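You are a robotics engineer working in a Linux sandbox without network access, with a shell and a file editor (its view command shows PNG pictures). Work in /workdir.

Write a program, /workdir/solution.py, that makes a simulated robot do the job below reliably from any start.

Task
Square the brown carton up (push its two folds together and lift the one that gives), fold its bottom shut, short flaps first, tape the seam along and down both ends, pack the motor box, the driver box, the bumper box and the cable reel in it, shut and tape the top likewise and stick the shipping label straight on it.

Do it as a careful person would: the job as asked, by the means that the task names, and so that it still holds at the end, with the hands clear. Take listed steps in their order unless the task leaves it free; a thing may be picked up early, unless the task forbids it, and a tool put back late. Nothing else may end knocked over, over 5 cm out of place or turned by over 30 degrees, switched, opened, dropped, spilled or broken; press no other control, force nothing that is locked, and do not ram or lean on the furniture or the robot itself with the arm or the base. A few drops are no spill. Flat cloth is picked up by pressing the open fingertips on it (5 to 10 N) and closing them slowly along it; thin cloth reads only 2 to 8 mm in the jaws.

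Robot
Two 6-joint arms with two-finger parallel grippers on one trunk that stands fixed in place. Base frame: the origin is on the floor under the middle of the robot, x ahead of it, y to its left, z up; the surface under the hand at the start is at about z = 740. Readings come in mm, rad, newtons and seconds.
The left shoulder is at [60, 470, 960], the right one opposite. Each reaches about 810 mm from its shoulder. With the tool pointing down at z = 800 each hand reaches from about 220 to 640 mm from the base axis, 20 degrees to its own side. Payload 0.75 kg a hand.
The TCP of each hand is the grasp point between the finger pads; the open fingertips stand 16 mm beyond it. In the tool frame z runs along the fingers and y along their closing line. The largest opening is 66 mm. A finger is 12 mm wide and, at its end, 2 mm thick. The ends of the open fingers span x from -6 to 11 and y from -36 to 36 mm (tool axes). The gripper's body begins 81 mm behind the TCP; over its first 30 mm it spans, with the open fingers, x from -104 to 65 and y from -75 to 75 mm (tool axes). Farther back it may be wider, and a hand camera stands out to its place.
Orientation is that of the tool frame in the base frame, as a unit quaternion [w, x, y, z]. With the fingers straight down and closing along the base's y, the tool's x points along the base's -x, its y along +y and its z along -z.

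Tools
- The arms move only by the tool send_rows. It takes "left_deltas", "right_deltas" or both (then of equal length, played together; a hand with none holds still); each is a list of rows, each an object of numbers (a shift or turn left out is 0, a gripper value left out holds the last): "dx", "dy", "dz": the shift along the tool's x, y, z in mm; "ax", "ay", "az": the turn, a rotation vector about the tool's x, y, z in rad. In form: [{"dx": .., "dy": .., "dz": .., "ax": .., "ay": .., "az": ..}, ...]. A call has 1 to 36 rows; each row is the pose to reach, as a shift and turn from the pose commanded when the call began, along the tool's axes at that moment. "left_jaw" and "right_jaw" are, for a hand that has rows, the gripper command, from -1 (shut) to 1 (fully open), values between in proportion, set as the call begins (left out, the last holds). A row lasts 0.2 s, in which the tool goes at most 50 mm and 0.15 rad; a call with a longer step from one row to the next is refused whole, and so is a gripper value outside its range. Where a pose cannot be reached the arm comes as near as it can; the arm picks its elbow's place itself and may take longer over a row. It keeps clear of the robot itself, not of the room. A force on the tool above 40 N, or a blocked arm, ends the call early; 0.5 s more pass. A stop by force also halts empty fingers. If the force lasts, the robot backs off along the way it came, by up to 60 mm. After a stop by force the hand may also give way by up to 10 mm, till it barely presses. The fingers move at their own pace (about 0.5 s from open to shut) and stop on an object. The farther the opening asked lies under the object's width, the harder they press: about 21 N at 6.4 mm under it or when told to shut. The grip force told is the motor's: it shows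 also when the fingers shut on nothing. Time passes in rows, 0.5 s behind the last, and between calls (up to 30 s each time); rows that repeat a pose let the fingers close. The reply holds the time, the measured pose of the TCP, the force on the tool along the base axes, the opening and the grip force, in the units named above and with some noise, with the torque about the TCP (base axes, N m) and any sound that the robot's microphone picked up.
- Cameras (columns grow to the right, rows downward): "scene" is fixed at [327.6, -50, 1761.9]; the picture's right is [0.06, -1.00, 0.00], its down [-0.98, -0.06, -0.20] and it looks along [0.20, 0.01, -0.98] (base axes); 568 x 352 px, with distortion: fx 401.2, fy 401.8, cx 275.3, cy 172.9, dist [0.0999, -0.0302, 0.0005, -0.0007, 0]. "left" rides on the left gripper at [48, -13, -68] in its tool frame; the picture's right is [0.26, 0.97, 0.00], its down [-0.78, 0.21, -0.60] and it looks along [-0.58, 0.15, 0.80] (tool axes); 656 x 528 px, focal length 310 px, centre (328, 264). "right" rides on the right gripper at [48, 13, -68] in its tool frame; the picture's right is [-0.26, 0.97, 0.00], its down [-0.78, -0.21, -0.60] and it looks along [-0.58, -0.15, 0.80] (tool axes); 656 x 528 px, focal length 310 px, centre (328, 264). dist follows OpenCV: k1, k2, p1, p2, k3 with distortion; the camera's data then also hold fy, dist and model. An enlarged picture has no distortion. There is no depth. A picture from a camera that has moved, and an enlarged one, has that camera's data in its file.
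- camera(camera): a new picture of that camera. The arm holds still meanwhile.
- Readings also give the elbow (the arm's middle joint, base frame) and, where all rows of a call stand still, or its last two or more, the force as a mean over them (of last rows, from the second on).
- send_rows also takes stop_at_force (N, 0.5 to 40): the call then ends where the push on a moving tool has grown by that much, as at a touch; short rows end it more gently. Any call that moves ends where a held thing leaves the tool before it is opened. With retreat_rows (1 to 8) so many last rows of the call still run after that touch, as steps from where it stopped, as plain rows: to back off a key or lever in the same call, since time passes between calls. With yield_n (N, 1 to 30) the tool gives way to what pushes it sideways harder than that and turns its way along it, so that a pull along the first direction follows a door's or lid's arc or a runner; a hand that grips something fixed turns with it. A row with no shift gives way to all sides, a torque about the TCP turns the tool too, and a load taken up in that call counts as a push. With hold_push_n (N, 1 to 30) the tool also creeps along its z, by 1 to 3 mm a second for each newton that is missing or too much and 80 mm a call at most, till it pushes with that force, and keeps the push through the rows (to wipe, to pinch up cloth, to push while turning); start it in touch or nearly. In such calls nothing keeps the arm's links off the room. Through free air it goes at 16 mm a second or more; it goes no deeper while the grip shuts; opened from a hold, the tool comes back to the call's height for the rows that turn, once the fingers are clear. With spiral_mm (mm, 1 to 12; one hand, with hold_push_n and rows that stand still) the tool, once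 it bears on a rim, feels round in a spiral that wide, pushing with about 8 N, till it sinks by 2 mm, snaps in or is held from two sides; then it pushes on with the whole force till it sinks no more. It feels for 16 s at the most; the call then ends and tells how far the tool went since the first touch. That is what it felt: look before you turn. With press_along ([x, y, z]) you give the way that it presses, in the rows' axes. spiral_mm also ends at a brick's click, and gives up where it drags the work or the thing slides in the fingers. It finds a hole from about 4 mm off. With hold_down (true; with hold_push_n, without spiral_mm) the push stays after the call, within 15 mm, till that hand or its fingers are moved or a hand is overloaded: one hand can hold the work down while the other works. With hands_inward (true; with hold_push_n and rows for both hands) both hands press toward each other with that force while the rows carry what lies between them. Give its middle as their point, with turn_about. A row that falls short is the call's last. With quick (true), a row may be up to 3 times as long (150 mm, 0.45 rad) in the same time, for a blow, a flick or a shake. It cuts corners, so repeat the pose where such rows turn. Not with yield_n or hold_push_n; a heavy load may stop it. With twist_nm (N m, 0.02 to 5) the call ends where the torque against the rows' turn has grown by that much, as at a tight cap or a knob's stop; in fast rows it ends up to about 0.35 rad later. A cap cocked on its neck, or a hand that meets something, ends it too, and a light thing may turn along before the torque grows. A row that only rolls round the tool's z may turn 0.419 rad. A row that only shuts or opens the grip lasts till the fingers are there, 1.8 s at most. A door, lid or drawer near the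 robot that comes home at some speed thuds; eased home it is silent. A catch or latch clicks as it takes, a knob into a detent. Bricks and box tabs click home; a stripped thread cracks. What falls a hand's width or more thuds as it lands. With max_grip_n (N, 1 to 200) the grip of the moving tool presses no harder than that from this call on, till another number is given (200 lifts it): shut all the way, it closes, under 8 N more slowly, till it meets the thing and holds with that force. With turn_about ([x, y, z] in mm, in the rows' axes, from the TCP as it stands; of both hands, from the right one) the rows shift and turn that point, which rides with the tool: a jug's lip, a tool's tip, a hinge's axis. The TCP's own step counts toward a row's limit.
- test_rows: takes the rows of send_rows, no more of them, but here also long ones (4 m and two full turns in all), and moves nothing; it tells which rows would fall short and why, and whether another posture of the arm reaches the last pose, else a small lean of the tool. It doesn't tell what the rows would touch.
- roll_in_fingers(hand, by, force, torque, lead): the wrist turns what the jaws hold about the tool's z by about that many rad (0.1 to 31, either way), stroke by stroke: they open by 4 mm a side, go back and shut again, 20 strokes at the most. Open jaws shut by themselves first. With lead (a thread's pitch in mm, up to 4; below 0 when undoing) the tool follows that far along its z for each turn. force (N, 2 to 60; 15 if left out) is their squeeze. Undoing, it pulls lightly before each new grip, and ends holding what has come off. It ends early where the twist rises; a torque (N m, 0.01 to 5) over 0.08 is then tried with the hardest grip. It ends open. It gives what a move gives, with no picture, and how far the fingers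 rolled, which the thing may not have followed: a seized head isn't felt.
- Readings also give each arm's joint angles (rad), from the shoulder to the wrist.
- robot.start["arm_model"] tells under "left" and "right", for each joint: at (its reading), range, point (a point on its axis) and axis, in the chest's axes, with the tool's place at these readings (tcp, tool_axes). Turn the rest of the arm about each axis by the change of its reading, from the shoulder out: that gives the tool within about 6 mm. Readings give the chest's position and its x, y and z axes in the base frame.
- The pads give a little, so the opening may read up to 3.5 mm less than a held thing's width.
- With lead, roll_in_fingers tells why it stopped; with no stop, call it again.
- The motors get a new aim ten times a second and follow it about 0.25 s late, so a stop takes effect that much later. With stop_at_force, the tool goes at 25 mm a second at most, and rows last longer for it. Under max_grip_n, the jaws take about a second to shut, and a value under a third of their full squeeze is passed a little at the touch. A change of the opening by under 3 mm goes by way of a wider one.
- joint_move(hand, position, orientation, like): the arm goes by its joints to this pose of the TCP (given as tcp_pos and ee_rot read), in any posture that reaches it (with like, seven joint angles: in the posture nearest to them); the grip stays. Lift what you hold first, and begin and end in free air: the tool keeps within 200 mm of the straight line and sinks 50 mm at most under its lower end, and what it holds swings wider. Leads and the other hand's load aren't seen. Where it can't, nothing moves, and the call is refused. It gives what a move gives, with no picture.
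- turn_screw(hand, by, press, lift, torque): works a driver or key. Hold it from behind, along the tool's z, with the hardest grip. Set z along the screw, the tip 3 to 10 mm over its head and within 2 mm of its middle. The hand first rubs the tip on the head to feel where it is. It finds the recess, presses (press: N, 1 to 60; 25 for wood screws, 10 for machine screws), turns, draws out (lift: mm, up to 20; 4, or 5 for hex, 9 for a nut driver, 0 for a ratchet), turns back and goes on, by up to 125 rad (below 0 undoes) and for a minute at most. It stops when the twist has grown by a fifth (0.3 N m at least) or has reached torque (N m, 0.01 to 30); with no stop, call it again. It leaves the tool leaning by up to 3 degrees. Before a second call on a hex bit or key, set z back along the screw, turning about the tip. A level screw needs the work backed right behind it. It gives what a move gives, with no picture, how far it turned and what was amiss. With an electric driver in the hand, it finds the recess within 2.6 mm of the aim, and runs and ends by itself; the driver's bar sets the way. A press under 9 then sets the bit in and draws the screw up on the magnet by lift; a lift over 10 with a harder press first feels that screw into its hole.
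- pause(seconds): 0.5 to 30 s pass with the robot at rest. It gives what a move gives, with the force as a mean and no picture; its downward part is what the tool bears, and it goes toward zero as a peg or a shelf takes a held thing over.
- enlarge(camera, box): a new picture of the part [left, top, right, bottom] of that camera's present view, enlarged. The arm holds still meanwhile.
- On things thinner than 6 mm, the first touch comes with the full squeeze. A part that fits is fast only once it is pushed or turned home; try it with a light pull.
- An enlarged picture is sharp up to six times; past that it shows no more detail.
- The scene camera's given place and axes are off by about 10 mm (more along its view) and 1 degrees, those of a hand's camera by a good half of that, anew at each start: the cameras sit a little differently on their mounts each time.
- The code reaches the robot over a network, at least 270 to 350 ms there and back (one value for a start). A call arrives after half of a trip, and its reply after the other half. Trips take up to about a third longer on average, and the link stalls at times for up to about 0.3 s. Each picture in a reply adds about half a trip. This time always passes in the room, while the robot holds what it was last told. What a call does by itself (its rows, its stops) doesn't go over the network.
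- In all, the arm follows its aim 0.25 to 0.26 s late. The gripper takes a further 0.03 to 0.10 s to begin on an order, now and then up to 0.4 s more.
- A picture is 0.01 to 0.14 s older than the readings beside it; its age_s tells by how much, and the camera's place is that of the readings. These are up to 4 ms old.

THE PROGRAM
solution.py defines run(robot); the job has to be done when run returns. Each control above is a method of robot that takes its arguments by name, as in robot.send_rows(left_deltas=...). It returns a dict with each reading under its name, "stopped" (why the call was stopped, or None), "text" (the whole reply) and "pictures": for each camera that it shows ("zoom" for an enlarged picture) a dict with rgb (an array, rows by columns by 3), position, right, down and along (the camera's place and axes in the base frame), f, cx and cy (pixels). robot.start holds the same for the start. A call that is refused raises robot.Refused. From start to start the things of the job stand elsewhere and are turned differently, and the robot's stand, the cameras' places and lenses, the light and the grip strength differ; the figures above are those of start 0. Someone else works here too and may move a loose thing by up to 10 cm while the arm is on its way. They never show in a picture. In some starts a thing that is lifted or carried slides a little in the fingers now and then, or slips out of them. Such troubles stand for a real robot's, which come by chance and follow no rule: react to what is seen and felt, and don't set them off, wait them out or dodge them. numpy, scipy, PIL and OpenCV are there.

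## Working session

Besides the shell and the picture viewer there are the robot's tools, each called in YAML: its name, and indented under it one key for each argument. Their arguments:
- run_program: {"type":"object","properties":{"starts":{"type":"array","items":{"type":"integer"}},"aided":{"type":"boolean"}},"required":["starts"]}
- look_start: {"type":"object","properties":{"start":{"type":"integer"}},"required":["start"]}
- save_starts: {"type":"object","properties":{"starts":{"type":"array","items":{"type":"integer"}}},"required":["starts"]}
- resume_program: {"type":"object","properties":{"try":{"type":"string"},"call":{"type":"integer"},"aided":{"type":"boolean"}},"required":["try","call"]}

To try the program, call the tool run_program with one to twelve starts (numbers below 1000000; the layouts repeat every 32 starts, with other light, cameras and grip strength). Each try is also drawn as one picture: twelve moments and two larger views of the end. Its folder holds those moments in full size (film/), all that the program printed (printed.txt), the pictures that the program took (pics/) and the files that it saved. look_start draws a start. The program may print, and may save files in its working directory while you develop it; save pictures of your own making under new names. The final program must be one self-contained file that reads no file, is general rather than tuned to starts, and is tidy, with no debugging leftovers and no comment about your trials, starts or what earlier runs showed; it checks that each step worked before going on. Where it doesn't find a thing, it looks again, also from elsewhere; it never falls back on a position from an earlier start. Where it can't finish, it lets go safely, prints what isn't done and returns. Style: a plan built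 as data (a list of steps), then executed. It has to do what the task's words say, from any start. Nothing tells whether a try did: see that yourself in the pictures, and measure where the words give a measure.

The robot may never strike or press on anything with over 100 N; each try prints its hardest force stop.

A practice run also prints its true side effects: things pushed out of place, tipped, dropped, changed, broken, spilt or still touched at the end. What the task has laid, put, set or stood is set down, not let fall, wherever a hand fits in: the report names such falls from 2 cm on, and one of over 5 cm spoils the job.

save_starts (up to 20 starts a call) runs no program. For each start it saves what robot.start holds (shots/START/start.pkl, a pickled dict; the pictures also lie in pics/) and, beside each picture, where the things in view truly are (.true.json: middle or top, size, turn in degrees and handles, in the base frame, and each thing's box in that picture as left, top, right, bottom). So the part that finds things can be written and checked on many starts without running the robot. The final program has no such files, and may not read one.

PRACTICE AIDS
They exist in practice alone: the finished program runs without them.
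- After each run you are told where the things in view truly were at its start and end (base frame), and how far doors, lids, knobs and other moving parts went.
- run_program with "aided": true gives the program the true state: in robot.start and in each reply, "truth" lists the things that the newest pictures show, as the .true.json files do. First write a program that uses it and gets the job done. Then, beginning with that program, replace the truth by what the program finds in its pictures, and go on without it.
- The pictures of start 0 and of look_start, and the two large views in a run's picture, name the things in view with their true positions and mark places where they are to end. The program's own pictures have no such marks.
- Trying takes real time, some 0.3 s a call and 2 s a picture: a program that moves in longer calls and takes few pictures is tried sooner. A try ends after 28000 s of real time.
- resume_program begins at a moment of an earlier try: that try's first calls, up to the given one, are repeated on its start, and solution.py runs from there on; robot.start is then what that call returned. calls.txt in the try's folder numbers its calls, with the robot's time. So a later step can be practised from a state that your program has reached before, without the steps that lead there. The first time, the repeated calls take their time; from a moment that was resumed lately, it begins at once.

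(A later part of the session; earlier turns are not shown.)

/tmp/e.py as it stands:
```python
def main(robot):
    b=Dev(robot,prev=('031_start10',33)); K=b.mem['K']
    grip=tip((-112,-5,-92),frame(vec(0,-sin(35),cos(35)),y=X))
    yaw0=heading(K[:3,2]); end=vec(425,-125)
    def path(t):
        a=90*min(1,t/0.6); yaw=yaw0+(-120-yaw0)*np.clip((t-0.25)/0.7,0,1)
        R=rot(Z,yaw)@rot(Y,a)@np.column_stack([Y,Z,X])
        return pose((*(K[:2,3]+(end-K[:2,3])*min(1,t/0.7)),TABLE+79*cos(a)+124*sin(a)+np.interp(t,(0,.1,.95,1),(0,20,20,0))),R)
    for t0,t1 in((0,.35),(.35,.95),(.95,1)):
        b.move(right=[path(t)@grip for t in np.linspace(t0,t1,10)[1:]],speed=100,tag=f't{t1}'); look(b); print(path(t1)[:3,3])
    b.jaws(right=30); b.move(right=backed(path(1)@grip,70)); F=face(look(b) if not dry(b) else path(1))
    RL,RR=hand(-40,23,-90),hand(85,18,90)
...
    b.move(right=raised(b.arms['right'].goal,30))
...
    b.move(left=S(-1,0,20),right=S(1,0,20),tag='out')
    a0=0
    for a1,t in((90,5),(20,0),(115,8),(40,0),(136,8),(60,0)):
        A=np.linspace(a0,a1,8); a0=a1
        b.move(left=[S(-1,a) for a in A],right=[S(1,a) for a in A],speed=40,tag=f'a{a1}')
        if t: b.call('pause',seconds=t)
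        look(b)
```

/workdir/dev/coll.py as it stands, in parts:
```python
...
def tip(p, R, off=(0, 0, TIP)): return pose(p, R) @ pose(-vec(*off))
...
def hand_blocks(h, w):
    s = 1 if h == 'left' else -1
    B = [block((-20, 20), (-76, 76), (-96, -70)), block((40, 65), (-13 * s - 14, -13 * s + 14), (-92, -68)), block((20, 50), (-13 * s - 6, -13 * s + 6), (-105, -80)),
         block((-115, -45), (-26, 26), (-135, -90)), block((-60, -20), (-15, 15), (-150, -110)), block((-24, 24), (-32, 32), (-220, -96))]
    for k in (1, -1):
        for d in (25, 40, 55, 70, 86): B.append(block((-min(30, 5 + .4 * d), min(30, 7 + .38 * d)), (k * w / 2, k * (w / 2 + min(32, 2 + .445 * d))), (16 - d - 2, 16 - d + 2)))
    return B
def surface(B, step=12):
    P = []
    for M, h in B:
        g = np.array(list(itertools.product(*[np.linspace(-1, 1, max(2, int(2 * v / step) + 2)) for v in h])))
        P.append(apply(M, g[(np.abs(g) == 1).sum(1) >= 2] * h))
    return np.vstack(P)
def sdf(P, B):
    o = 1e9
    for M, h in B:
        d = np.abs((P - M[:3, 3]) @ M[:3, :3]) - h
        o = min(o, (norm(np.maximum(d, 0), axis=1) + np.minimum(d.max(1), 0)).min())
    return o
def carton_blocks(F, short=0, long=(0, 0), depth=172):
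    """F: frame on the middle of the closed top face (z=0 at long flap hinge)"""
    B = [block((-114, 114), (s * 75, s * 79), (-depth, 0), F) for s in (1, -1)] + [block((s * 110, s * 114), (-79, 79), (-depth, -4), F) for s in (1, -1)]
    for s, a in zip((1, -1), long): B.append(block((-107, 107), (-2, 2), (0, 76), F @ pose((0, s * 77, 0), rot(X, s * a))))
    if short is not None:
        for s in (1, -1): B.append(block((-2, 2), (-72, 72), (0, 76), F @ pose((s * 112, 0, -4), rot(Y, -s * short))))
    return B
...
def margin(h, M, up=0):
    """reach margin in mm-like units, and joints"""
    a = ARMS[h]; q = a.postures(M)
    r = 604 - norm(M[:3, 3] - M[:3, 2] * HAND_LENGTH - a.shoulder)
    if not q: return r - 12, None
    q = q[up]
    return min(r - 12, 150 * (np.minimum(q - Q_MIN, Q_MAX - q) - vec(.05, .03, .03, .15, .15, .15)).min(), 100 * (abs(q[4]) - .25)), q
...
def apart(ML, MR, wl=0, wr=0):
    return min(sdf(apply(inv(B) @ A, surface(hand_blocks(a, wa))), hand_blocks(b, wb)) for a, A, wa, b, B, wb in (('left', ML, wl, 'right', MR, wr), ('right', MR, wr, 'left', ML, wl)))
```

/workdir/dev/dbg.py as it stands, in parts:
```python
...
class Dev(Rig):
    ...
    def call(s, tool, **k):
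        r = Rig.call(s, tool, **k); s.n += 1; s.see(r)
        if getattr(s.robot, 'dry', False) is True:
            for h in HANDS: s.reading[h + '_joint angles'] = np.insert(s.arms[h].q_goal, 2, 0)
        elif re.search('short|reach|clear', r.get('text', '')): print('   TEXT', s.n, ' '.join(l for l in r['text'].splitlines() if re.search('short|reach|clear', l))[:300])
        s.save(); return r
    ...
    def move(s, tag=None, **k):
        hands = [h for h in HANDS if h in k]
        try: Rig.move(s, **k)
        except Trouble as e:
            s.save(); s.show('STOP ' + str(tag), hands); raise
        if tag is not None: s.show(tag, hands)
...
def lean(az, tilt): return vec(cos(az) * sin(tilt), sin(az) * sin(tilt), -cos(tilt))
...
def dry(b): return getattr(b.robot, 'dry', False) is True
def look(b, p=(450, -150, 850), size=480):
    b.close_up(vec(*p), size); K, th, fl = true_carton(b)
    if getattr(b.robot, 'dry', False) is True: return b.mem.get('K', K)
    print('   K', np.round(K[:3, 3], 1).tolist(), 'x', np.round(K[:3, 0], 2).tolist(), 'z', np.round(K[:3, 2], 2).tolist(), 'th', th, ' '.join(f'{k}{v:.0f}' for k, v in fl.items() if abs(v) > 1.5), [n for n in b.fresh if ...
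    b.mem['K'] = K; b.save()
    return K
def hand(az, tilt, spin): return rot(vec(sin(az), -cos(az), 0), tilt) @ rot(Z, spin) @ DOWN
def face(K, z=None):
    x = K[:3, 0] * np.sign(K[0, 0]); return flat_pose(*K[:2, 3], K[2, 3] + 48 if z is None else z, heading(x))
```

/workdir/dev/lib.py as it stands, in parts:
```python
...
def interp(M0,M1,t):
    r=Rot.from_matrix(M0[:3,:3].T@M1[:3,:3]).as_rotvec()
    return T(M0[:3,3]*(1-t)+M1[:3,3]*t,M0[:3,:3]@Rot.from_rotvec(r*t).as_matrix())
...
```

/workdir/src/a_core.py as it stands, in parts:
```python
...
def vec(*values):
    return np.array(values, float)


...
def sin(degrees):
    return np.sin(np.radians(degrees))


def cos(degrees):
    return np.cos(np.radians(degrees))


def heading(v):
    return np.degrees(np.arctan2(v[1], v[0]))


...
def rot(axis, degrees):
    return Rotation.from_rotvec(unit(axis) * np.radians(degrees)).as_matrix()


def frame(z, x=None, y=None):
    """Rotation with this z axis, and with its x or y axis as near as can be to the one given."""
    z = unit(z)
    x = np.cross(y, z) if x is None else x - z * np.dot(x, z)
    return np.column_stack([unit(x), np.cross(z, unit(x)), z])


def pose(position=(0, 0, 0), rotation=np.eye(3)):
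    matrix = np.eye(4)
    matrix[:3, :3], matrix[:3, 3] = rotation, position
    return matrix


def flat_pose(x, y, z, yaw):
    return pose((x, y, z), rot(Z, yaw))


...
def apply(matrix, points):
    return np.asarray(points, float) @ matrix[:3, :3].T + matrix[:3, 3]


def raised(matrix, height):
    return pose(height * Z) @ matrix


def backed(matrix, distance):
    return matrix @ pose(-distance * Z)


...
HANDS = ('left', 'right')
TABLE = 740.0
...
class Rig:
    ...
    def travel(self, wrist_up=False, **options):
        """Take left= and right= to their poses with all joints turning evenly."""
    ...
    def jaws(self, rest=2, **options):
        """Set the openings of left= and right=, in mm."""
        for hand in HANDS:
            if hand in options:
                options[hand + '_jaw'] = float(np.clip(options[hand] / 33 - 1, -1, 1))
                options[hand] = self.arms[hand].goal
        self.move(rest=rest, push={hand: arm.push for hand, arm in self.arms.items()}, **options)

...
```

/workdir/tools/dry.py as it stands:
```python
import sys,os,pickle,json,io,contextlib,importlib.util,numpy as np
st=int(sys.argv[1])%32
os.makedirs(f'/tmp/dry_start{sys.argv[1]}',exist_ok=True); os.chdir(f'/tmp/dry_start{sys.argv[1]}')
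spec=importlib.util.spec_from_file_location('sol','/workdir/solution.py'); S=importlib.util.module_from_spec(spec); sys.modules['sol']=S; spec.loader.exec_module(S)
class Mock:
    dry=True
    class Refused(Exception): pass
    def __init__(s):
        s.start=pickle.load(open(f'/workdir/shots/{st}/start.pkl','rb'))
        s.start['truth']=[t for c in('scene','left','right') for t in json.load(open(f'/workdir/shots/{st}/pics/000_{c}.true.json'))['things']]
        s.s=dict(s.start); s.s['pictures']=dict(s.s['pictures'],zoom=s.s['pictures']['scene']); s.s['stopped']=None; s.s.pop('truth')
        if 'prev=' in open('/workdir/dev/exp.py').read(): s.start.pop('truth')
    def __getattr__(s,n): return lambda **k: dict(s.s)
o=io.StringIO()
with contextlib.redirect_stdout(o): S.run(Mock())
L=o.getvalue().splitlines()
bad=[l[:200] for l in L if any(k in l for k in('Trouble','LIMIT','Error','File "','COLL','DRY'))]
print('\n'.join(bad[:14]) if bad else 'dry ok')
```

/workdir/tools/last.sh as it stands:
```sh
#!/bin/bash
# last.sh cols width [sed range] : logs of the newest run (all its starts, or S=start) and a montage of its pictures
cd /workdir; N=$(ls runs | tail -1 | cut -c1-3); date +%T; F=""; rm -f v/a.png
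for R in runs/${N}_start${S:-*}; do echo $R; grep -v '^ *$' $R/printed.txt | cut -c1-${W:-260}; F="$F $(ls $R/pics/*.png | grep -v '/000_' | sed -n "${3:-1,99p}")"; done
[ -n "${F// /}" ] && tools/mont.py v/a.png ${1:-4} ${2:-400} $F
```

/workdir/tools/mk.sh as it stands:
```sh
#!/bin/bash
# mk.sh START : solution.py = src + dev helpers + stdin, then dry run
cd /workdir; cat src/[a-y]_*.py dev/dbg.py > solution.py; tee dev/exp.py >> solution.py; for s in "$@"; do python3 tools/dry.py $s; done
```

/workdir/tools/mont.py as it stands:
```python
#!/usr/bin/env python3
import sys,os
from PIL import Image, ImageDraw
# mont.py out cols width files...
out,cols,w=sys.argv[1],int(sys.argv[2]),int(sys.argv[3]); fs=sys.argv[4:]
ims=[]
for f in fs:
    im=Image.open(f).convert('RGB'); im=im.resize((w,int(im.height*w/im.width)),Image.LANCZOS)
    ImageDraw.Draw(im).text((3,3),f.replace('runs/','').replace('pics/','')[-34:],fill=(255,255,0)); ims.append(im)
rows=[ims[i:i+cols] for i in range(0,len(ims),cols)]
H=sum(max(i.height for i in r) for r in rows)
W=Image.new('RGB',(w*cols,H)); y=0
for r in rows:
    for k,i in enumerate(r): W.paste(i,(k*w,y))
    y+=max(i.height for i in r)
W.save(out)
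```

resume_program:
  try: "031_start10"
  call: 33
  aided: true

```text
start 10: the program ran to its end; ended at 86 s after 10 calls; force stops 0; side effects: none; picture: runs/032_start10/film.png
truly, at the start (base frame, mm): brown carton middle [470.0, -125.0, 742.0], turned -90.0 degrees; motor box middle [311.0, 81.0, 759.0], turned -171.0 degrees; brown carton inside top [428.0, -125.0, 818.0], turned -90.0 degrees; driver box middle [320.0, 238.0, 751.0], turned 98.0 degrees; bumper box middle [414.0, 36.0, 756.0], turned -30.0 degrees; cable reel middle [467.0, 207.0, 757.0], turned -19.0 degrees; shipping label middle [600.0, 100.0, 815.0], turned -90.0 degrees; brown carton left bottom flap middle [388.0, -90.0, 748.0], turned to 0.0 degrees (shut 90.0, open 0.0); brown carton front bottom flap middle [384.0, -125.0, 742.0], turned to 0.0 degrees (shut 90.0, open 0.0); brown carton back bottom flap middle [384.0, -275.0, 751.0], turned to 0.0 degrees (shut 90.0, open 0.0); brown carton left wall middle [470.0, -90.0, 748.0], turned to 2.0 degrees (shut 90.0, open 0.0); brown carton back wall middle [470.0, -275.0, 751.0], turned to 178.0 degrees (shut 90.0, open 0.0); label feeder middle [626.0, 100.0, 777.0], turned -90.0 degrees; brown carton left top flap middle [552.0, -90.0, 748.0], turned to 0.0 degrees (shut 90.0, open 0.0); brown carton front top flap middle [556.0, -125.0, 742.0], turned to 0.0 degrees (shut 90.0, open 0.0); brown carton back top flap middle [556.0, -275.0, 751.0], turned to 0.0 degrees (shut 90.0, open 0.0)
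truly, at the end (base frame, mm): brown carton middle [470.0, -40.0, 864.0], turned 160.0 degrees; motor box middle [311.0, 81.0, 759.0], turned -171.0 degrees; brown carton inside top [444.0, -112.0, 906.0], turned 160.0 degrees; driver box middle [320.0, 238.0, 751.0], turned 98.0 degrees; bumper box middle [417.0, 51.0, 756.0], turned -15.0 degrees; cable reel middle [467.0, 207.0, 757.0], turned -19.0 degrees; shipping label middle [600.0, 100.0, 815.0], turned -90.0 degrees; brown carton right bottom flap middle [327.0, -69.0, 946.0], turned to 1.2 degrees (shut 90.0, open 0.0); brown carton back bottom flap middle [394.0, -173.0, 950.0], turned to 0.0 degrees (shut 90.0, open 0.0); brown carton right wall middle [326.0, -69.0, 864.0], turned to 79.6 degrees (shut 90.0, open 0.0); brown carton front bottom flap middle [470.0, -40.0, 950.0], turned to 0.1 degrees (shut 90.0, open 0.0); brown carton back wall middle [394.0, -173.0, 864.0], turned to 100.4 degrees (shut 90.0, open 0.0); brown carton left bottom flap middle [536.0, -144.0, 946.0], turned to 1.3 degrees (shut 90.0, open 0.0); brown carton right top flap middle [326.0, -68.0, 782.0], turned to -0.0 degrees (shut 90.0, open 0.0); brown carton back top flap middle [394.0, -173.0, 778.0], turned to 0.1 degrees (shut 90.0, open 0.0); brown carton left wall middle [537.0, -144.0, 864.0], turned to 79.6 degrees (shut 90.0, open 0.0)
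truly, parts that move: brown carton left bottom flap turns from 90 (shut) to 0 (open) degrees: 0 at the start, 0 to 1.3 on the way, 1.3 at the end; brown carton front bottom flap turns from 90 (shut) to 0 (open) degrees: 0 at the start, 0 to 0.1 on the way, 0.1 at the end; brown carton back bottom flap turns from 90 (shut) to 0 (open) degrees: 0 at the start, 0 to 0 on the way, 0 at the end; brown carton left wall turns from 90 (shut) to 0 (open) degrees: 2 at the start, 2 to 92.3 on the way, 79.6 at the end; brown carton back wall turns from 90 (shut) to 0 (open) degrees: 178 at the start, 87.7 to 178 on the way, 100.4 at the end; brown carton left top flap turns from 90 (shut) to 0 (open) degrees: 0 at the start, 0 to 0 on the way, 0 at the end; brown carton front top flap turns from 90 (shut) to 0 (open) degrees: 0 at the start, 0 to 1 on the way, 1 at the end; brown carton back top flap turns from 90 (shut) to 0 (open) degrees: 0 at the start, 0 to 0.1 on the way, 0.1 at the end
```

```bash
cd /workdir && tools/last.sh 5 320; head -3 runs/031_start10/calls.txt; tail -2 runs/031_start10/calls.txt
```

```text
15:45:33
runs/032_start10
[34 t=72] t0.35 |r p[346 -193 993] e[-0.3 0. 0.2] F[-4 -4 -2] w2.5
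   K [446.2, -124.4, 896.9] x [0.43, 0.9, -0.1] z [0.51, -0.33, -0.8] th 81.7 rB-2 
[ 455.1 -127.9  906.5]
[36 t=78] t0.95 |r p[327 -71 991] e[0.9 1.7 2. ] F[-3 -5 -1] w2.5
   K [428.6, -104.5, 874.1] x [0.94, -0.33, -0.1] z [-0.09, 0.05, -1.0] th 79.4 rB-4 
[ 425. -125.  884.]
[38 t=81] t1 |r p[325 -71 970] e[-0.7 2.1 1.1] F[0 1 4] w2.5
   K [431.8, -106.5, 864.0] x [0.94, -0.33, 0.0] z [0.0, -0.0, -1.0] th 79.6  
[ 425. -125.  864.]
   K [431.8, -106.3, 864.0] x [0.94, -0.33, -0.0] z [0.0, 0.0, -1.0] th 79.6  
ine 425, in run
    try: main(robot)
  File "solution.py", line 485, in main
    b.travel(left=raised(S(-1,0,25),60),right=raised(S(1,0,25),60),left_jaw=-1,right_jaw=-1)
  File "solution.py", line 297, in travel
    ends = {hand: (self.arms[hand].q_goal, self.arms[hand].solve(options[hand], vec(0, 0, 0, 0, 0, 0), wrist_up))
  File "solution.py", line 416, in solve
    q = _solve(self, target, near, wrist_up)
  File "solution.py", line 167, in solve
    raise Trouble(f'the {self.name} arm cannot reach {np.round(target[:3, 3])}')
<run_path>.Trouble: the right arm cannot reach [ 568. -139. 1018.]
1 0.9 s joint_move
2 2.0 s joint_move
3 5.5 s send_rows
41 82.6 s send_rows
42 82.9 s enlarge
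```

View /workdir/v/a.png

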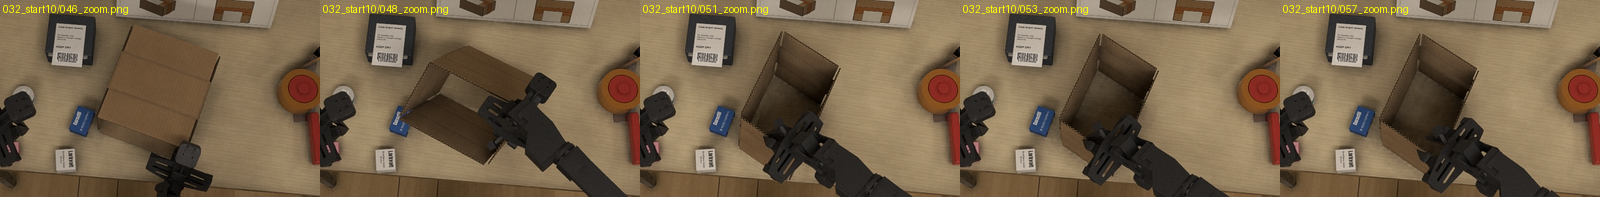

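```bash
cd /workdir && python3 - <<'EOF'
e=open('dev/exp.py').read()
a=e.index("        a=90*min"); c=e.index("    for t0,t1")
e=e[:a]+"""        a=90*min(1,t/0.55); yaw=yaw0+(-135-yaw0)*np.interp(t,(0.3,0.55,0.92),(0,0.2,1))
        R=rot(Z,yaw)@rot(Y,a)@np.column_stack([Y,Z,X]); up=np.interp(t,(0.45,0.6,0.92,1),(0,1,1,0))
        return pose((*(K[:2,3]+(end-K[:2,3])*min(1,t/0.55)),TABLE+79*cos(a)+124*sin(a)+3*(t<1)+20*up),R@rot(Y,6*up))
"""+e[c:]
e=e.replace("((0,.35),(.35,.95),(.95,1))","((0,.55),(.55,1))").replace("np.linspace(t0,t1,10)","np.linspace(t0,t1,16)").replace("end=vec(425,-125)","end=vec(420,-145)")
e=e.replace("hand(-40,23,-90)","hand(-35,20,-90)").replace("hand(85,18,90)","hand(105,15,90)")
open('/tmp/e.py','w').write(e)
EOF
tools/mk.sh 10 < /tmp/e.py
```

```text
LIMIT/JUMP right [309.  -93.3 979.8] [0.99, -0.01, 1.99, -0.02, 0.52, 3.04] [0.96, -0.03, 2.02, 0.09, 0.52, 2.86]
LIMIT/JUMP right [313.  -86.  979.8] [1.01, 0.02, 1.96, -0.12, 0.54, -3.08] [0.99, -0.01, 1.99, -0.02, 0.52, 3.04]
```

```bash
cd /workdir && sed -e 's/(-135-yaw0)/(-123-yaw0)/; s/end=vec(420,-145)/end=vec(415,-135)/; s/hand(-35,20,-90)/hand(-38,23,-90)/; s/hand(105,15,90)/hand(90,18,90)/' dev/exp.py > /tmp/e.py && tools/mk.sh 10 < /tmp/e.py
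```

```text
LIMIT/JUMP right [304.5 -82.9 979.8] [1.02, 0.01, 1.97, -0.06, 0.53, 3.1] [1.0, -0.01, 1.99, 0.04, 0.52, 2.95]
LIMIT/JUMP right [307.6 -76.2 979.8] [1.04, 0.04, 1.93, -0.15, 0.54, -3.04] [1.02, 0.01, 1.97, -0.06, 0.53, 3.1]
LIMIT/JUMP right [315.4 -75.3 975.1] [1.01, 0.06, 1.92, -0.05, 0.53, -3.08] [1.03, 0.06, 1.92, -0.14, 0.55, -3.0]
LIMIT/JUMP right [318.8 -77.5 969.1] [0.98, 0.07, 1.93, 0.04, 0.51, 3.12] [1.01, 0.06, 1.92, -0.05, 0.53, -3.08]
LIMIT/JUMP right [318.8 -77.5 969.1] [0.98, 0.07, 1.93, 0.04, 0.51, 3.12] [0.98, 0.07, 1.93, 0.04, 0.51, 3.12]
LIMIT/JUMP right [318.8 -77.5 969.1] [0.98, 0.07, 1.93, 0.04, 0.51, 3.12] [0.98, 0.07, 1.93, 0.04, 0.51, 3.12]
LIMIT/JUMP right [318.8 -77.5 969.1] [0.98, 0.07, 1.93, 0.04, 0.51, 3.12] [0.98, 0.07, 1.93, 0.04, 0.51, 3.12]
LIMIT/JUMP right [311.5 -88.7 988.2] [0.98, 0.0, 1.95, 0.04, 0.56, 3.12] [0.98, 0.07, 1.93, 0.04, 0.51, 3.12]
LIMIT/JUMP right [ 304.2 -100.  1007.3] [0.98, -0.06, 1.96, 0.04, 0.62, 3.12] [0.98, 0.0, 1.95, 0.04, 0.56, 3.12]
LIMIT/JUMP right [ 296.9 -111.2 1026.4] [0.97, -0.12, 1.96, 0.04, 0.68, 3.12] [0.98, -0.06, 1.96, 0.04, 0.62, 3.12]
LIMIT/JUMP right [ 296.9 -111.2 1056.4] [0.97, -0.15, 1.88, 0.04, 0.78, 3.12] [0.97, -0.12, 1.96, 0.04, 0.68, 3.12]
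LIMIT/JUMP right [ 296.9 -111.2 1056.4] [0.97, -0.15, 1.88, 0.04, 0.78, 3.12] [0.97, -0.15, 1.88, 0.04, 0.78, 3.12]
```

```bash
cd /workdir && cat >> dev/coll.py <<'EOF'
def trace(h, poses, tag=''):
    for up in (0, 1):
        r = [margin(h, M, up) for M in poses]
        if any(q is None for m, q in r): print(tag, 'unreachable', [int(m) for m, q in r if q is None][:9]); return
        Q = np.array([q for m, q in r]); jump = np.abs(np.diff(Q, axis=0)).max()
        if jump < 3: print(tag, 'up', up, 'margin', int(min(m for m, q in r)), 'step %.2f' % jump, 'q3', Q[[0, -1], 3], 'q4', Q[[0, -1], 4], 'min|q4| %.2f' % np.abs(Q[:, 4]).min(), 'q5', Q[[0, -1], 5])
EOF
cat > /tmp/s.py <<'EOF'
exec(open('/workdir/dev/coll.py').read())
for c,yaw0 in(((485,-131),-15),((450,-200),-25),((470,-60),-10)):
  c=vec(*c); end=vec(420,-145)
  def path(t):
    a=90*min(1,t/0.6); yaw=yaw0+(45-yaw0)*np.interp(t,(0.5,0.92),(0,1))
    R=rot(Z,yaw)@rot(Y,a)@np.column_stack([Y,Z,X]); up=np.interp(t,(0.45,0.6,0.92,1),(0,1,1,0))
    return pose((*(c+(end-c)*min(1,t/0.55)),TABLE+79*cos(a)+124*sin(a)+3*(t<1)+15*up),R)
  for ang in (25,35,45):
    for s in(1,-1):
      g=tip((5,77,-96),frame(vec(-sin(ang),0,cos(ang)),y=s*Y)); trace('left',[path(t)@g for t in np.linspace(0,1,40)],f'{c} {ang} {s}')
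EOF
python3 /tmp/s.py
```

```text
[ 485. -131.] 25 1 unreachable [-19, -34, -48, -62, -76, -90, -102, -109, -115]
[ 485. -131.] 25 -1 unreachable [-19, -34, -48, -62, -76, -90, -102, -109, -115]
[ 485. -131.] 35 1 unreachable [-15, -29, -43, -56, -70, -80, -84, -88, -91]
[ 485. -131.] 35 -1 unreachable [-15, -29, -43, -56, -70, -80, -84, -88, -91]
[ 485. -131.] 45 1 unreachable [-15, -27, -40, -53, -61, -63, -64, -65, -59]
[ 485. -131.] 45 -1 unreachable [-15, -27, -40, -53, -61, -63, -64, -65, -59]
[ 450. -200.] 25 1 unreachable [-19, -34, -48, -63, -77, -92, -106, -117, -123]
[ 450. -200.] 25 -1 unreachable [-19, -34, -48, -63, -77, -92, -106, -117, -123]
[ 450. -200.] 35 1 unreachable [-21, -36, -50, -63, -77, -91, -100, -104, -107]
[ 450. -200.] 35 -1 unreachable [-21, -36, -50, -63, -77, -91, -100, -104, -107]
[ 450. -200.] 45 1 unreachable [-14, -28, -41, -53, -66, -79, -86, -86, -87]
[ 450. -200.] 45 -1 unreachable [-14, -28, -41, -53, -66, -79, -86, -86, -87]
[470. -60.] 25 1 unreachable [-14, -30, -46, -62, -78, -91, -101, -107, -111]
[470. -60.] 25 -1 unreachable [-14, -30, -46, -62, -78, -91, -101, -107, -111]
[470. -60.] 35 1 unreachable [-24, -39, -55, -67, -74, -79, -82, -78, -70]
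[470. -60.] 35 -1 unreachable [-24, -39, -55, -67, -74, -79, -82, -78, -70]
[470. -60.] 45 1 unreachable [-21, -35, -45, -51, -54, -54, -49, -40, -32]
[470. -60.] 45 -1 unreachable [-21, -35, -45, -51, -54, -54, -49, -40, -32]
```

```bash
cd /workdir && sed -i "s/(45-yaw0)\*np.interp(t,(0.5,0.92),(0,1))/(-130-yaw0)*np.interp(t,(0.2,0.92),(0,1))/; s/for ang in (25,35,45)/for ang in (0,-20,-35)/; s/trace('left'/trace('right'/; s/tip((5,77/tip((0,77/" /tmp/s.py && python3 /tmp/s.py
```

```text
[ 485. -131.] 0 1 up 0 margin -23 step 0.11 q3 [-1.6 -0. ] q4 [1.6 1.3] min|q4| 1.24 q5 [-2.2 -1.7]
[ 485. -131.] 0 1 up 1 margin -35 step 0.11 q3 [1.6 3.1] q4 [-1.6 -1.3] min|q4| 1.24 q5 [0.9 1.4]
[ 485. -131.] 0 -1 up 0 margin 31 step 0.11 q3 [-1.6 -0. ] q4 [1.6 1.3] min|q4| 1.24 q5 [0.9 1.4]
[ 485. -131.] 0 -1 up 1 margin -35 step 0.11 q3 [1.6 3.1] q4 [-1.6 -1.3] min|q4| 1.24 q5 [-2.2 -1.7]
[ 485. -131.] -20 1 up 0 margin -4 step 0.16 q3 [-1.9 -0.4] q4 [1.4 1.3] min|q4| 0.82 q5 [-2.  -1.5]
[ 485. -131.] -20 1 up 1 margin -5 step 0.16 q3 [1.2 2.8] q4 [-1.4 -1.3] min|q4| 0.82 q5 [1.1 1.7]
[ 485. -131.] -20 -1 up 0 margin 57 step 0.16 q3 [-1.9 -0.4] q4 [1.4 1.3] min|q4| 0.82 q5 [1.1 1.7]
[ 485. -131.] -20 -1 up 1 margin -5 step 0.16 q3 [1.2 2.8] q4 [-1.4 -1.3] min|q4| 0.82 q5 [-2.  -1.5]
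[ 485. -131.] -35 1 up 0 margin 16 step 0.24 q3 [-2.3 -0.6] q4 [1.3 1.4] min|q4| 0.53 q5 [-1.8 -1.3]
[ 485. -131.] -35 1 up 1 margin 27 step 0.24 q3 [0.8 2.5] q4 [-1.3 -1.4] min|q4| 0.53 q5 [1.3 1.9]
[ 485. -131.] -35 -1 up 0 margin 27 step 0.24 q3 [-2.3 -0.6] q4 [1.3 1.4] min|q4| 0.53 q5 [1.3 1.9]
[ 485. -131.] -35 -1 up 1 margin 16 step 0.24 q3 [0.8 2.5] q4 [-1.3 -1.4] min|q4| 0.53 q5 [-1.8 -1.3]
[ 450. -200.] 0 1 up 0 margin -6 step 0.10 q3 [-1.4 -0. ] q4 [1.7 1.3] min|q4| 1.35 q5 [-2.2 -1.7]
[ 450. -200.] 0 1 up 1 margin -35 step 0.10 q3 [1.7 3.1] q4 [-1.7 -1.3] min|q4| 1.35 q5 [1.  1.4]
[ 450. -200.] 0 -1 up 0 margin 39 step 0.10 q3 [-1.4 -0. ] q4 [1.7 1.3] min|q4| 1.35 q5 [1.  1.4]
[ 450. -200.] 0 -1 up 1 margin -35 step 0.10 q3 [1.7 3.1] q4 [-1.7 -1.3] min|q4| 1.35 q5 [-2.2 -1.7]
[ 450. -200.] -20 1 up 0 margin 14 step 0.12 q3 [-1.7 -0.4] q4 [1.5 1.3] min|q4| 1.00 q5 [-2.  -1.5]
[ 450. -200.] -20 1 up 1 margin -1 step 0.12 q3 [1.4 2.8] q4 [-1.5 -1.3] min|q4| 1.00 q5 [1.2 1.7]
[ 450. -200.] -20 -1 up 0 margin 75 step 0.12 q3 [-1.7 -0.4] q4 [1.5 1.3] min|q4| 1.00 q5 [1.2 1.7]
[ 450. -200.] -20 -1 up 1 margin -1 step 0.12 q3 [1.4 2.8] q4 [-1.5 -1.3] min|q4| 1.00 q5 [-2.  -1.5]
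[ 450. -200.] -35 1 up 0 margin 38 step 0.17 q3 [-2.  -0.6] q4 [1.4 1.4] min|q4| 0.73 q5 [-1.8 -1.3]
[ 450. -200.] -35 1 up 1 margin 36 step 0.17 q3 [1.1 2.5] q4 [-1.4 -1.4] min|q4| 0.73 q5 [1.3 1.9]
[ 450. -200.] -35 -1 up 0 margin 47 step 0.17 q3 [-2.  -0.6] q4 [1.4 1.4] min|q4| 0.73 q5 [1.3 1.9]
[ 450. -200.] -35 -1 up 1 margin 36 step 0.17 q3 [1.1 2.5] q4 [-1.4 -1.4] min|q4| 0.73 q5 [-1.8 -1.3]
[470. -60.] 0 1 up 0 margin -30 step 0.11 q3 [-1.6 -0. ] q4 [1.5 1.3] min|q4| 1.23 q5 [-2.3 -1.7]
[470. -60.] 0 1 up 1 margin -35 step 0.11 q3 [1.5 3.1] q4 [-1.5 -1.3] min|q4| 1.23 q5 [0.8 1.4]
[470. -60.] 0 -1 up 0 margin 25 step 0.11 q3 [-1.6 -0. ] q4 [1.5 1.3] min|q4| 1.23 q5 [0.8 1.4]
[470. -60.] 0 -1 up 1 margin -35 step 0.11 q3 [1.5 3.1] q4 [-1.5 -1.3] min|q4| 1.23 q5 [-2.3 -1.7]
[470. -60.] -20 1 up 0 margin -10 step 0.16 q3 [-1.9 -0.4] q4 [1.3 1.3] min|q4| 0.80 q5 [-2.1 -1.5]
[470. -60.] -20 1 up 1 margin -8 step 0.16 q3 [1.2 2.8] q4 [-1.3 -1.3] min|q4| 0.80 q5 [1.  1.7]
[470. -60.] -20 -1 up 0 margin 54 step 0.16 q3 [-1.9 -0.4] q4 [1.3 1.3] min|q4| 0.80 q5 [1.  1.7]
[470. -60.] -20 -1 up 1 margin -10 step 0.16 q3 [1.2 2.8] q4 [-1.3 -1.3] min|q4| 0.80 q5 [-2.1 -1.5]
[470. -60.] -35 1 up 0 margin 9 step 0.25 q3 [-2.3 -0.6] q4 [1.3 1.4] min|q4| 0.49 q5 [-1.9 -1.3]
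[470. -60.] -35 1 up 1 margin 24 step 0.25 q3 [0.8 2.5] q4 [-1.3 -1.4] min|q4| 0.49 q5 [1.2 1.9]
[470. -60.] -35 -1 up 0 margin 24 step 0.25 q3 [-2.3 -0.6] q4 [1.3 1.4] min|q4| 0.49 q5 [1.2 1.9]
[470. -60.] -35 -1 up 1 margin 9 step 0.25 q3 [0.8 2.5] q4 [-1.3 -1.4] min|q4| 0.49 q5 [-1.9 -1.3]
```

```bash
cd /workdir && tools/mk.sh 10 <<'EOF'
def main(robot):
    b=Dev(robot,prev=('030_start10',28)); K=b.mem['K']
    grip=tip((0,77,-94),frame(vec(sin(22),0,cos(22)),y=-Y))
    b.move(left=backed(b.arms['left'].goal,60),right=raised(b.arms['right'].goal,30))
    yaw0=heading(K[:3,2]); end=vec(420,-145)
    def path(t):
        a=90*min(1,t/0.6); yaw=yaw0+(-130-yaw0)*np.interp(t,(0.3,0.92),(0,1))
        R=rot(Z,yaw)@rot(Y,a)@np.column_stack([Y,Z,X]); up=np.interp(t,(0.25,0.4,0.92,1),(0,1,1,0))
        return pose((*(K[:2,3]+(end-K[:2,3])*min(1,t/0.55)),TABLE+79*cos(a)+124*sin(a)+20*up),R)
    def H(t): return path(t)@pose((0,77,-102),rot(X,max(0,10-150*t)))@pose((0,-77,102))@grip
    b.travel(left=pose((330,150,1000),frame(lean(-60,30),y=rot(Z,-60)@Y)),right=raised(backed(H(0),55),70),right_jaw=0.0)
    b.move(right=[backed(H(0),50),H(0)],speed=70,tag='at'); b.jaws(right=0,rest=3,tag='pinch'); print(H(0)[:3,2]*100)
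    for t0,t1 in((0,.6),(.6,1)):
        b.move(right=[H(t) for t in np.linspace(t0,t1,16)[1:]],speed=100,tag=f't{t1}'); look(b); print(path(t1)[:3,3])
    b.jaws(right=30); b.move(right=backed(H(1),70)); F=face(look(b) if not dry(b) else path(1))
    RL,RR=hand(-35,21,-90),hand(100,16,90)
    def S(s,a,out=0): return F@tip((s*(112+out-35*sin(a)+3*cos(a)),20*s,-4+35*cos(a)+3*sin(a)),RL if s<0 else RR)
    b.travel(left=raised(S(-1,0,25),60),right=raised(S(1,0,25),60),left_jaw=-1,right_jaw=-1)
    b.move(left=S(-1,0,20),right=S(1,0,20),tag='out')
    a0=0
    for a1,t in((90,5),(20,0),(115,8),(40,0),(136,8),(60,0)):
        A=np.linspace(a0,a1,8); a0=a1
        b.move(left=[S(-1,a) for a in A],right=[S(1,a) for a in A],speed=40,tag=f'a{a1}')
        if t: b.call('pause',seconds=t)
        look(b)
EOF
```

```text
dry ok
```

resume_program:
  try: "030_start10"
  call: 28
  aided: true

```text
start 10: the program ran to its end; ended at 134 s after 28 calls; force stops 0; side effects: spares carton right bottom is still touched; picture: runs/033_start10/film.png
truly, at the start (base frame, mm): brown carton middle [470.0, -125.0, 742.0], turned -90.0 degrees; motor box middle [311.0, 81.0, 759.0], turned -171.0 degrees; brown carton inside top [428.0, -125.0, 818.0], turned -90.0 degrees; driver box middle [320.0, 238.0, 751.0], turned 98.0 degrees; bumper box middle [414.0, 36.0, 756.0], turned -30.0 degrees; cable reel middle [467.0, 207.0, 757.0], turned -19.0 degrees; shipping label middle [600.0, 100.0, 815.0], turned -90.0 degrees; brown carton left bottom flap middle [388.0, -90.0, 748.0], turned to 0.0 degrees (shut 90.0, open 0.0); brown carton front bottom flap middle [384.0, -125.0, 742.0], turned to 0.0 degrees (shut 90.0, open 0.0); brown carton back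 bottom flap middle [384.0, -275.0, 751.0], turned to 0.0 degrees (shut 90.0, open 0.0); brown carton left wall middle [470.0, -90.0, 748.0], turned to 2.0 degrees (shut 90.0, open 0.0); brown carton back wall middle [470.0, -275.0, 751.0], turned to 178.0 degrees (shut 90.0, open 0.0); label feeder middle [626.0, 100.0, 777.0], turned -90.0 degrees; brown carton left top flap middle [552.0, -90.0, 748.0], turned to 0.0 degrees (shut 90.0, open 0.0); brown carton front top flap middle [556.0, -125.0, 742.0], turned to 0.0 degrees (shut 90.0, open 0.0); brown carton back top flap middle [556.0, -275.0, 751.0], turned to 0.0 degrees (shut 90.0, open 0.0)
truly, at the end (base frame, mm): brown carton middle [444.0, -68.0, 864.0], turned 139.0 degrees; motor box middle [311.0, 81.0, 759.0], turned -171.0 degrees; brown carton inside top [394.0, -126.0, 906.0], turned 139.0 degrees; driver box middle [320.0, 238.0, 751.0], turned 98.0 degrees; bumper box middle [417.0, 51.0, 756.0], turned -15.0 degrees; cable reel middle [467.0, 207.0, 757.0], turned -19.0 degrees; shipping label middle [600.0, 100.0, 815.0], turned -90.0 degrees; brown carton left bottom flap middle [471.0, -194.0, 945.0], turned to 14.5 degrees (shut 90.0, open 0.0); brown carton right bottom flap middle [337.0, -77.0, 922.0], turned to 69.6 degrees (shut 90.0, open 0.0); brown carton left wall middle [479.0, -200.0, 864.0], turned to 90.2 degrees (shut 90.0, open 0.0); brown carton back bottom flap middle [344.0, -185.0, 950.0], turned to -1.2 degrees (shut 90.0, open 0.0); brown carton right wall middle [310.0, -53.0, 864.0], turned to 90.2 degrees (shut 90.0, open 0.0); brown carton front bottom flap middle [444.0, -68.0, 950.0], turned to -0.7 degrees (shut 90.0, open 0.0); brown carton back wall middle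 [344.0, -185.0, 864.0], turned to 89.8 degrees (shut 90.0, open 0.0); brown carton left top flap middle [479.0, -200.0, 782.0], turned to -0.0 degrees (shut 90.0, open 0.0); brown carton right top flap middle [310.0, -53.0, 782.0], turned to -0.0 degrees (shut 90.0, open 0.0)
truly, parts that move: brown carton left bottom flap turns from 90 (shut) to 0 (open) degrees: 0 at the start, 0 to 29.6 on the way, 14.5 at the end; brown carton front bottom flap turns from 90 (shut) to 0 (open) degrees: 0 at the start, -0.8 to 0.1 on the way, -0.7 at the end; brown carton back bottom flap turns from 90 (shut) to 0 (open) degrees: 0 at the start, -6.2 to 0 on the way, -1.2 at the end; brown carton left wall turns from 90 (shut) to 0 (open) degrees: 2 at the start, 2 to 93.4 on the way, 90.2 at the end; brown carton back wall turns from 90 (shut) to 0 (open) degrees: 178 at the start, 86.6 to 178 on the way, 89.8 at the end; brown carton left top flap turns from 90 (shut) to 0 (open) degrees: 0 at the start, 0 to 0 on the way, -0 at the end; brown carton front top flap turns from 90 (shut) to 0 (open) degrees: 0 at the start, 0 to 0 on the way, 0 at the end; brown carton back top flap turns from 90 (shut) to 0 (open) degrees: 0 at the start, -0.5 to 0 on the way, -0.5 at the end
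```

```bash
cd /workdir && tools/last.sh 5 320
```

```text
16:00:25
runs/033_start10
[31 t=68] at |r p[379 -108 897] e[0.6 -0.1 0.1] F[-2 -4 3] w32.8
[32 t=70] pinch |r p[380 -105 901] e[1.5 2.9 3.6] F[-1 -1 5] w3.4
[ 98.   11.4 -16.1]
[33 t=76] t0.6 |r p[439 -218 991] e[-0.1 1.3 -1.5] F[5 6 0] w2.5
   K [425.8, -141.2, 879.5] x [0.95, 0.32, 0.0] z [0.01, -0.0, -1.0] th 88.8 bB-2 
[ 420. -145.  884.]
[35 t=80] t1 |r p[365 -197 976] e[-0.6 2.9 3.3] F[-1 0 9] w2.5
   K [423.0, -144.7, 864.0] x [0.76, -0.65, 0.0] z [0.0, 0.0, -1.0] th 88.8  
[ 420. -145.  864.]
   K [423.0, -144.7, 864.0] x [0.76, -0.65, 0.0] z [0.0, 0.0, -1.0] th 88.8  
[41 t=90] out |l p[305 -69 959] e[-1.1 -2.8 1.2] F[1 -1 2] w0.0 |r p[538 -221 960] e[1.4 0.6 1.9] F[1 0 2] w0.0
[42 t=93] a90 |l p[342 -112 942] e[-7.9 -7.4 15.7] F[-1 -2 14] w0.0 |r p[518 -208 942] e[25.8 -25. 15.8] F[9 -7 13] w0.0
   K [424.2, -153.3, 864.0] x [0.76, -0.65, -0.0] z [-0.0, -0.0, -1.0] th 83.7 lB30 bB-6 rB59 
[45 t=102] a20 |l p[330 -89 960] e[-0.3 -1.6 3.3] F[6 -13 1] w0.0 |r p[512 -200 957] e[0. -0.1 0.2] F[-7 -4 -1] w0.0
   K [413.2, -141.8, 864.0] x [0.77, -0.64, 0.0] z [0.0, -0.0, -1.0] th 90.4 lB15 rB33 
[47 t=106] a115 |l p[349 -105 925] e[0.1 -2. 14.2] F[5 -10 5] w0.0 |r p[511 -196 926] e[16.8 -11.8 14.3] F[6 -2 13] w0.0
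   K [410.4, -139.0, 864.0] x [0.77, -0.64, -0.0] z [-0.0, -0.0, -1.0] th 92.4 lB27 rB89 
[50 t=118] a40 |l p[340 -97 956] e[1. -2.4 3.9] F[8 -13 3] w0.0 |r p[503 -192 956] e[-0.1 0.9 4.1] F[-4 -2 -3] w0.0
   K [401.0, -133.1, 864.0] x [0.76, -0.65, 0.0] z [-0.0, -0.0, -1.0] th 91.6 lB14 rB56 
[52 t=122] a136 |l p[350 -99 911] e[6.1 -0.5 11.3] F[8 -12 3] w0.0 |r p[504 -186 925] e[5.5 3.2 24.5] F[-5 -3 21] w0.0
   K [404.4, -126.8, 863.9] x [0.76, -0.65, -0.0] z [-0.0, -0.0, -1.0] th 91.2 lB25 rB103 
[55 t=134] a60 |l p[347 -100 947] e[1.3 0.8 3.8] F[7 -13 3] w0.0 |r p[498 -187 947] e[0.8 -0.1 3.1] F[0 1 -4] w0.0
   K [394.3, -126.5, 864.0] x [0.76, -0.66, 0.0] z [0.0, 0.0, -1.0] th 90.2 lB14 rB70 
```

View /workdir/v/a.png

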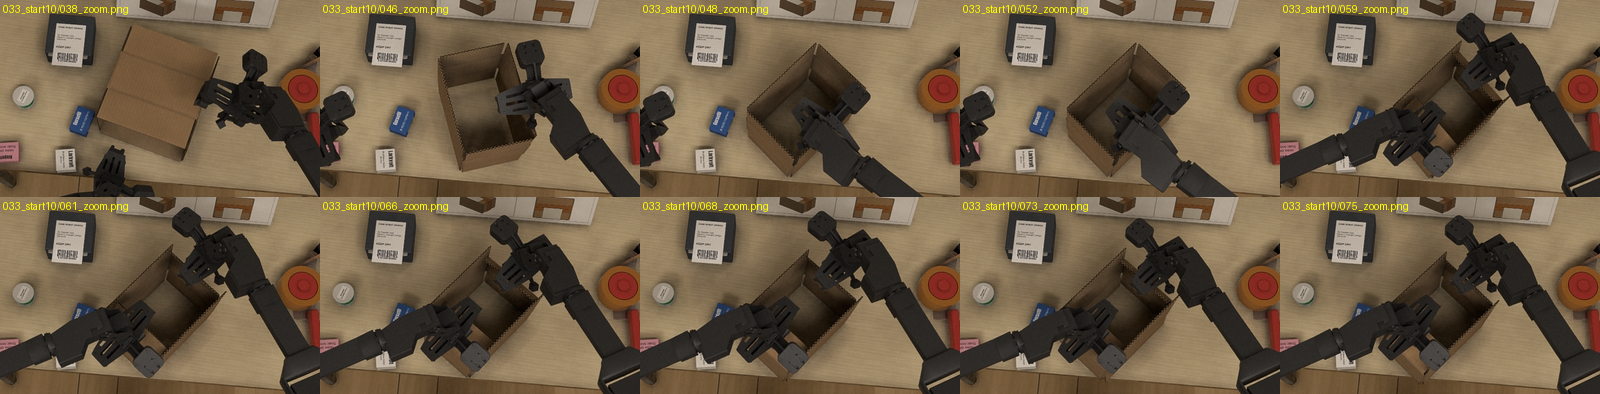

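```bash
cd /workdir
cat >> dev/coll.py <<'EOF'
def climb(f, x0, step, n=400, seed=0):
    g = np.random.default_rng(seed); x = vec(*x0); best = f(x)
    for i in range(n):
        y = x + g.normal(size=len(x)) * step * (g.random(len(x)) < .4) * (1 - .85 * i / n); v = f(y)
        if v[0] > best[0]: x, best = y, v
    print(np.round(x).astype(int).tolist(), np.round(best[0], 1), np.round(best[1]).astype(int).tolist()); return x
def soft(v, k=4): return -k * np.log(np.exp(-np.clip(v, -200, 200) / k).sum()), v
EOF
cat > /tmp/s.py <<'EOF'
exec(open('/workdir/dev/coll.py').read())
P={h:surface(hand_blocks(h,0)) for h in HANDS}
def f(v):
  o=[];r=60
  S=lambda s,a,k: tip((s*(112-r*sin(a)+3*cos(a)+20*(a==0)),k[3],-4+r*cos(a)+3*sin(a)),hand(*k[:3]))
  for h,s,k in(('left',-1,v[:4]),('right',1,v[4:8])):
    o.append(8+min(margin(h,flat_pose(x,y,912,v[8])@S(s,a,k))[0] for x,y in((385,-170),(450,-135)) for a in(0,45,90)))
    o.append(min(sdf(apply(S(s,a,k),P[h]),carton_blocks(np.eye(4),None)) for a in(90,138)))
  o.append(min(apart(S(-1,a,v[:4]),S(1,a,v[4:8])) for a in(90,138))-6)
  return soft(vec(*o))
st=vec(20,5,20,10,20,5,20,10,5)
for x0 in([-35,21,-90,-20,130,16,90,20,-50],[-15,21,-60,-20,150,16,120,20,-55],[0,21,90,10,180,12,-90,-10,-60],[0,21,-120,-10,180,12,60,10,-60]): climb(f,x0,st,300)
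EOF
time python3 /tmp/s.py
```

```text
[-14, 32, -82, -44, 93, 21, 56, 27, -45] -0.7 [13, 0, 61, 8, 12]
[-8, 31, -43, -25, 96, 20, 63, 24, -57] -1.0 [24, 0, 61, 8, 17]
[-25, 32, 44, 0, 155, 6, -46, 4, -52] -1.1 [25, 0, 29, 7, 32]
[8, 30, -83, 4, 156, 5, 46, 3, -55] -0.6 [19, 0, 37, 7, 19]
real	0m13.002s
user	0m13.056s
sys	0m0.060s
```

```bash
cd /workdir && sed -i 's/carton_blocks(np.eye(4),None)/TH/; s/^def f(v):/TH=[block((-114,114),(s*75,s*300),(-172,76)) for s in(1,-1)]+[block((s*115,s*300),(-79,79),(-172,-6)) for s in(1,-1)]\ndef f(v):/; s/st,300/st,700/' /tmp/s.py && python3 /tmp/s.py
```

```text
[-34, 29, -94, -16, 119, 29, 81, 35, -38] -2.8 [7, -1, 34, 4, 12]
[-21, 26, -4, -15, 134, 17, 121, 16, -53] -4.7 [5, -3, 50, 1, 9]
[18, 25, 104, -1, 168, 9, -46, 2, -68] -4.2 [4, -3, 67, 6, 20]
[-23, 27, -90, -11, 138, 10, 45, 10, -46] -2.6 [6, -1, 21, 7, 12]
```

```bash
cd /workdir && tools/mk.sh 10 <<'EOF'
def main(robot):
    b=Dev(robot,prev=('033_start10',39)); F=face(b.mem['K'])
    def S(s,a,up=0):
        ln=np.interp(a,(45,110),(30,0)); R=rot(X,16)@rot(Y,-s*ln)@hand(0,0,90); be=max(a,24+ln)
        i=76*sin(a)-22*sin(be)-3*cos(be); z=76*cos(a)-22*cos(be)+3*sin(be)
        return F@tip((s*(112-i),18,z-4+up),R)
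    for s,seq in((1,((45,0),(90,6),(25,0),(138,8),(70,0))),(-1,((138,12),(70,0)))):
        b.travel(right=S(s,0,45),right_jaw=-1); b.move(right=S(s,0,6),speed=60); b.move(right=S(s,3),speed=10,push=dict(right=-7*Z),tag='on')
        a0=3
        for a1,t in seq:
            A=np.linspace(a0,a1,10); f=-6*Z*(a1>a0); a0=a1
            b.move(right=[S(s,a) for a in A],speed=50,push=dict(right=f),tag=f'a{a1}')
            if t: b.call('pause',seconds=t)
            look(b)
        b.move(right=S(s,70,90)); F=face(look(b))
EOF
```

```text
dry ok
```

resume_program:
  try: "033_start10"
  call: 39
  aided: true

```text
start 10: the program ran to its end; ended at 157 s after 27 calls; force stops 0; side effects: none; picture: runs/034_start10/film.png
truly, at the start (base frame, mm): brown carton middle [470.0, -125.0, 742.0], turned -90.0 degrees; motor box middle [311.0, 81.0, 759.0], turned -171.0 degrees; brown carton inside top [428.0, -125.0, 818.0], turned -90.0 degrees; driver box middle [320.0, 238.0, 751.0], turned 98.0 degrees; bumper box middle [414.0, 36.0, 756.0], turned -30.0 degrees; cable reel middle [467.0, 207.0, 757.0], turned -19.0 degrees; shipping label middle [600.0, 100.0, 815.0], turned -90.0 degrees; brown carton left bottom flap middle [388.0, -90.0, 748.0], turned to 0.0 degrees (shut 90.0, open 0.0); brown carton front bottom flap middle [384.0, -125.0, 742.0], turned to 0.0 degrees (shut 90.0, open 0.0); brown carton back bottom flap middle [384.0, -275.0, 751.0], turned to 0.0 degrees (shut 90.0, open 0.0); brown carton left wall middle [470.0, -90.0, 748.0], turned to 2.0 degrees (shut 90.0, open 0.0); brown carton back wall middle [470.0, -275.0, 751.0], turned to 178.0 degrees (shut 90.0, open 0.0); label feeder middle [626.0, 100.0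, 777.0], turned -90.0 degrees; brown carton left top flap middle [552.0, -90.0, 748.0], turned to 0.0 degrees (shut 90.0, open 0.0); brown carton front top flap middle [556.0, -125.0, 742.0], turned to 0.0 degrees (shut 90.0, open 0.0); brown carton back top flap middle [556.0, -275.0, 751.0], turned to 0.0 degrees (shut 90.0, open 0.0)
truly, at the end (base frame, mm): brown carton middle [483.0, -88.0, 864.0], turned 139.0 degrees; motor box middle [311.0, 81.0, 759.0], turned -171.0 degrees; brown carton inside top [432.0, -146.0, 906.0], turned 139.0 degrees; driver box middle [320.0, 238.0, 751.0], turned 98.0 degrees; bumper box middle [417.0, 51.0, 756.0], turned -15.0 degrees; cable reel middle [467.0, 207.0, 757.0], turned -19.0 degrees; shipping label middle [600.0, 100.0, 815.0], turned -90.0 degrees; brown carton front bottom flap middle [483.0, -88.0, 950.0], turned to 0.1 degrees (shut 90.0, open 0.0); brown carton back bottom flap middle [376.0, -199.0, 950.0], turned to -0.4 degrees (shut 90.0, open 0.0); brown carton right bottom flap middle [373.0, -96.0, 914.0], turned to 81.3 degrees (shut 90.0, open 0.0); brown carton left bottom flap middle [486.0, -192.0, 916.0], turned to 78.4 degrees (shut 90.0, open 0.0); brown carton right wall middle [345.0, -70.0, 864.0], turned to 87.5 degrees (shut 90.0, open 0.0); brown carton back wall middle [376.0, -199.0, 864.0], turned to 92.5 degrees (shut 90.0, open 0.0); brown carton left wall middle [513.0, -217.0, 864.0], turned to 87.5 degrees (shut 90.0, open 0.0); brown carton right top flap middle [346.0, -69.0, 782.0], turned to -0.0 degrees (shut 90.0, open 0.0); brown carton front top flap middle [482.0, -88.0, 778.0], turned to 0.8 degrees (shut 90.0, open 0.0)
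truly, parts that move: brown carton left bottom flap turns from 90 (shut) to 0 (open) degrees: 0 at the start, 0 to 131.1 on the way, 78.4 at the end; brown carton front bottom flap turns from 90 (shut) to 0 (open) degrees: 0 at the start, 0 to 0.1 on the way, 0.1 at the end; brown carton back bottom flap turns from 90 (shut) to 0 (open) degrees: 0 at the start, -3.6 to 0 on the way, -0.4 at the end; brown carton left wall turns from 90 (shut) to 0 (open) degrees: 2 at the start, 2 to 93.4 on the way, 87.5 at the end; brown carton back wall turns from 90 (shut) to 0 (open) degrees: 178 at the start, 86.6 to 178 on the way, 92.5 at the end; brown carton left top flap turns from 90 (shut) to 0 (open) degrees: 0 at the start, 0 to 0 on the way, -0 at the end; brown carton front top flap turns from 90 (shut) to 0 (open) degrees: 0 at the start, 0 to 1.5 on the way, 0.8 at the end; brown carton back top flap turns from 90 (shut) to 0 (open) degrees: 0 at the start, 0 to 1.1 on the way, 0.5 at the end
```

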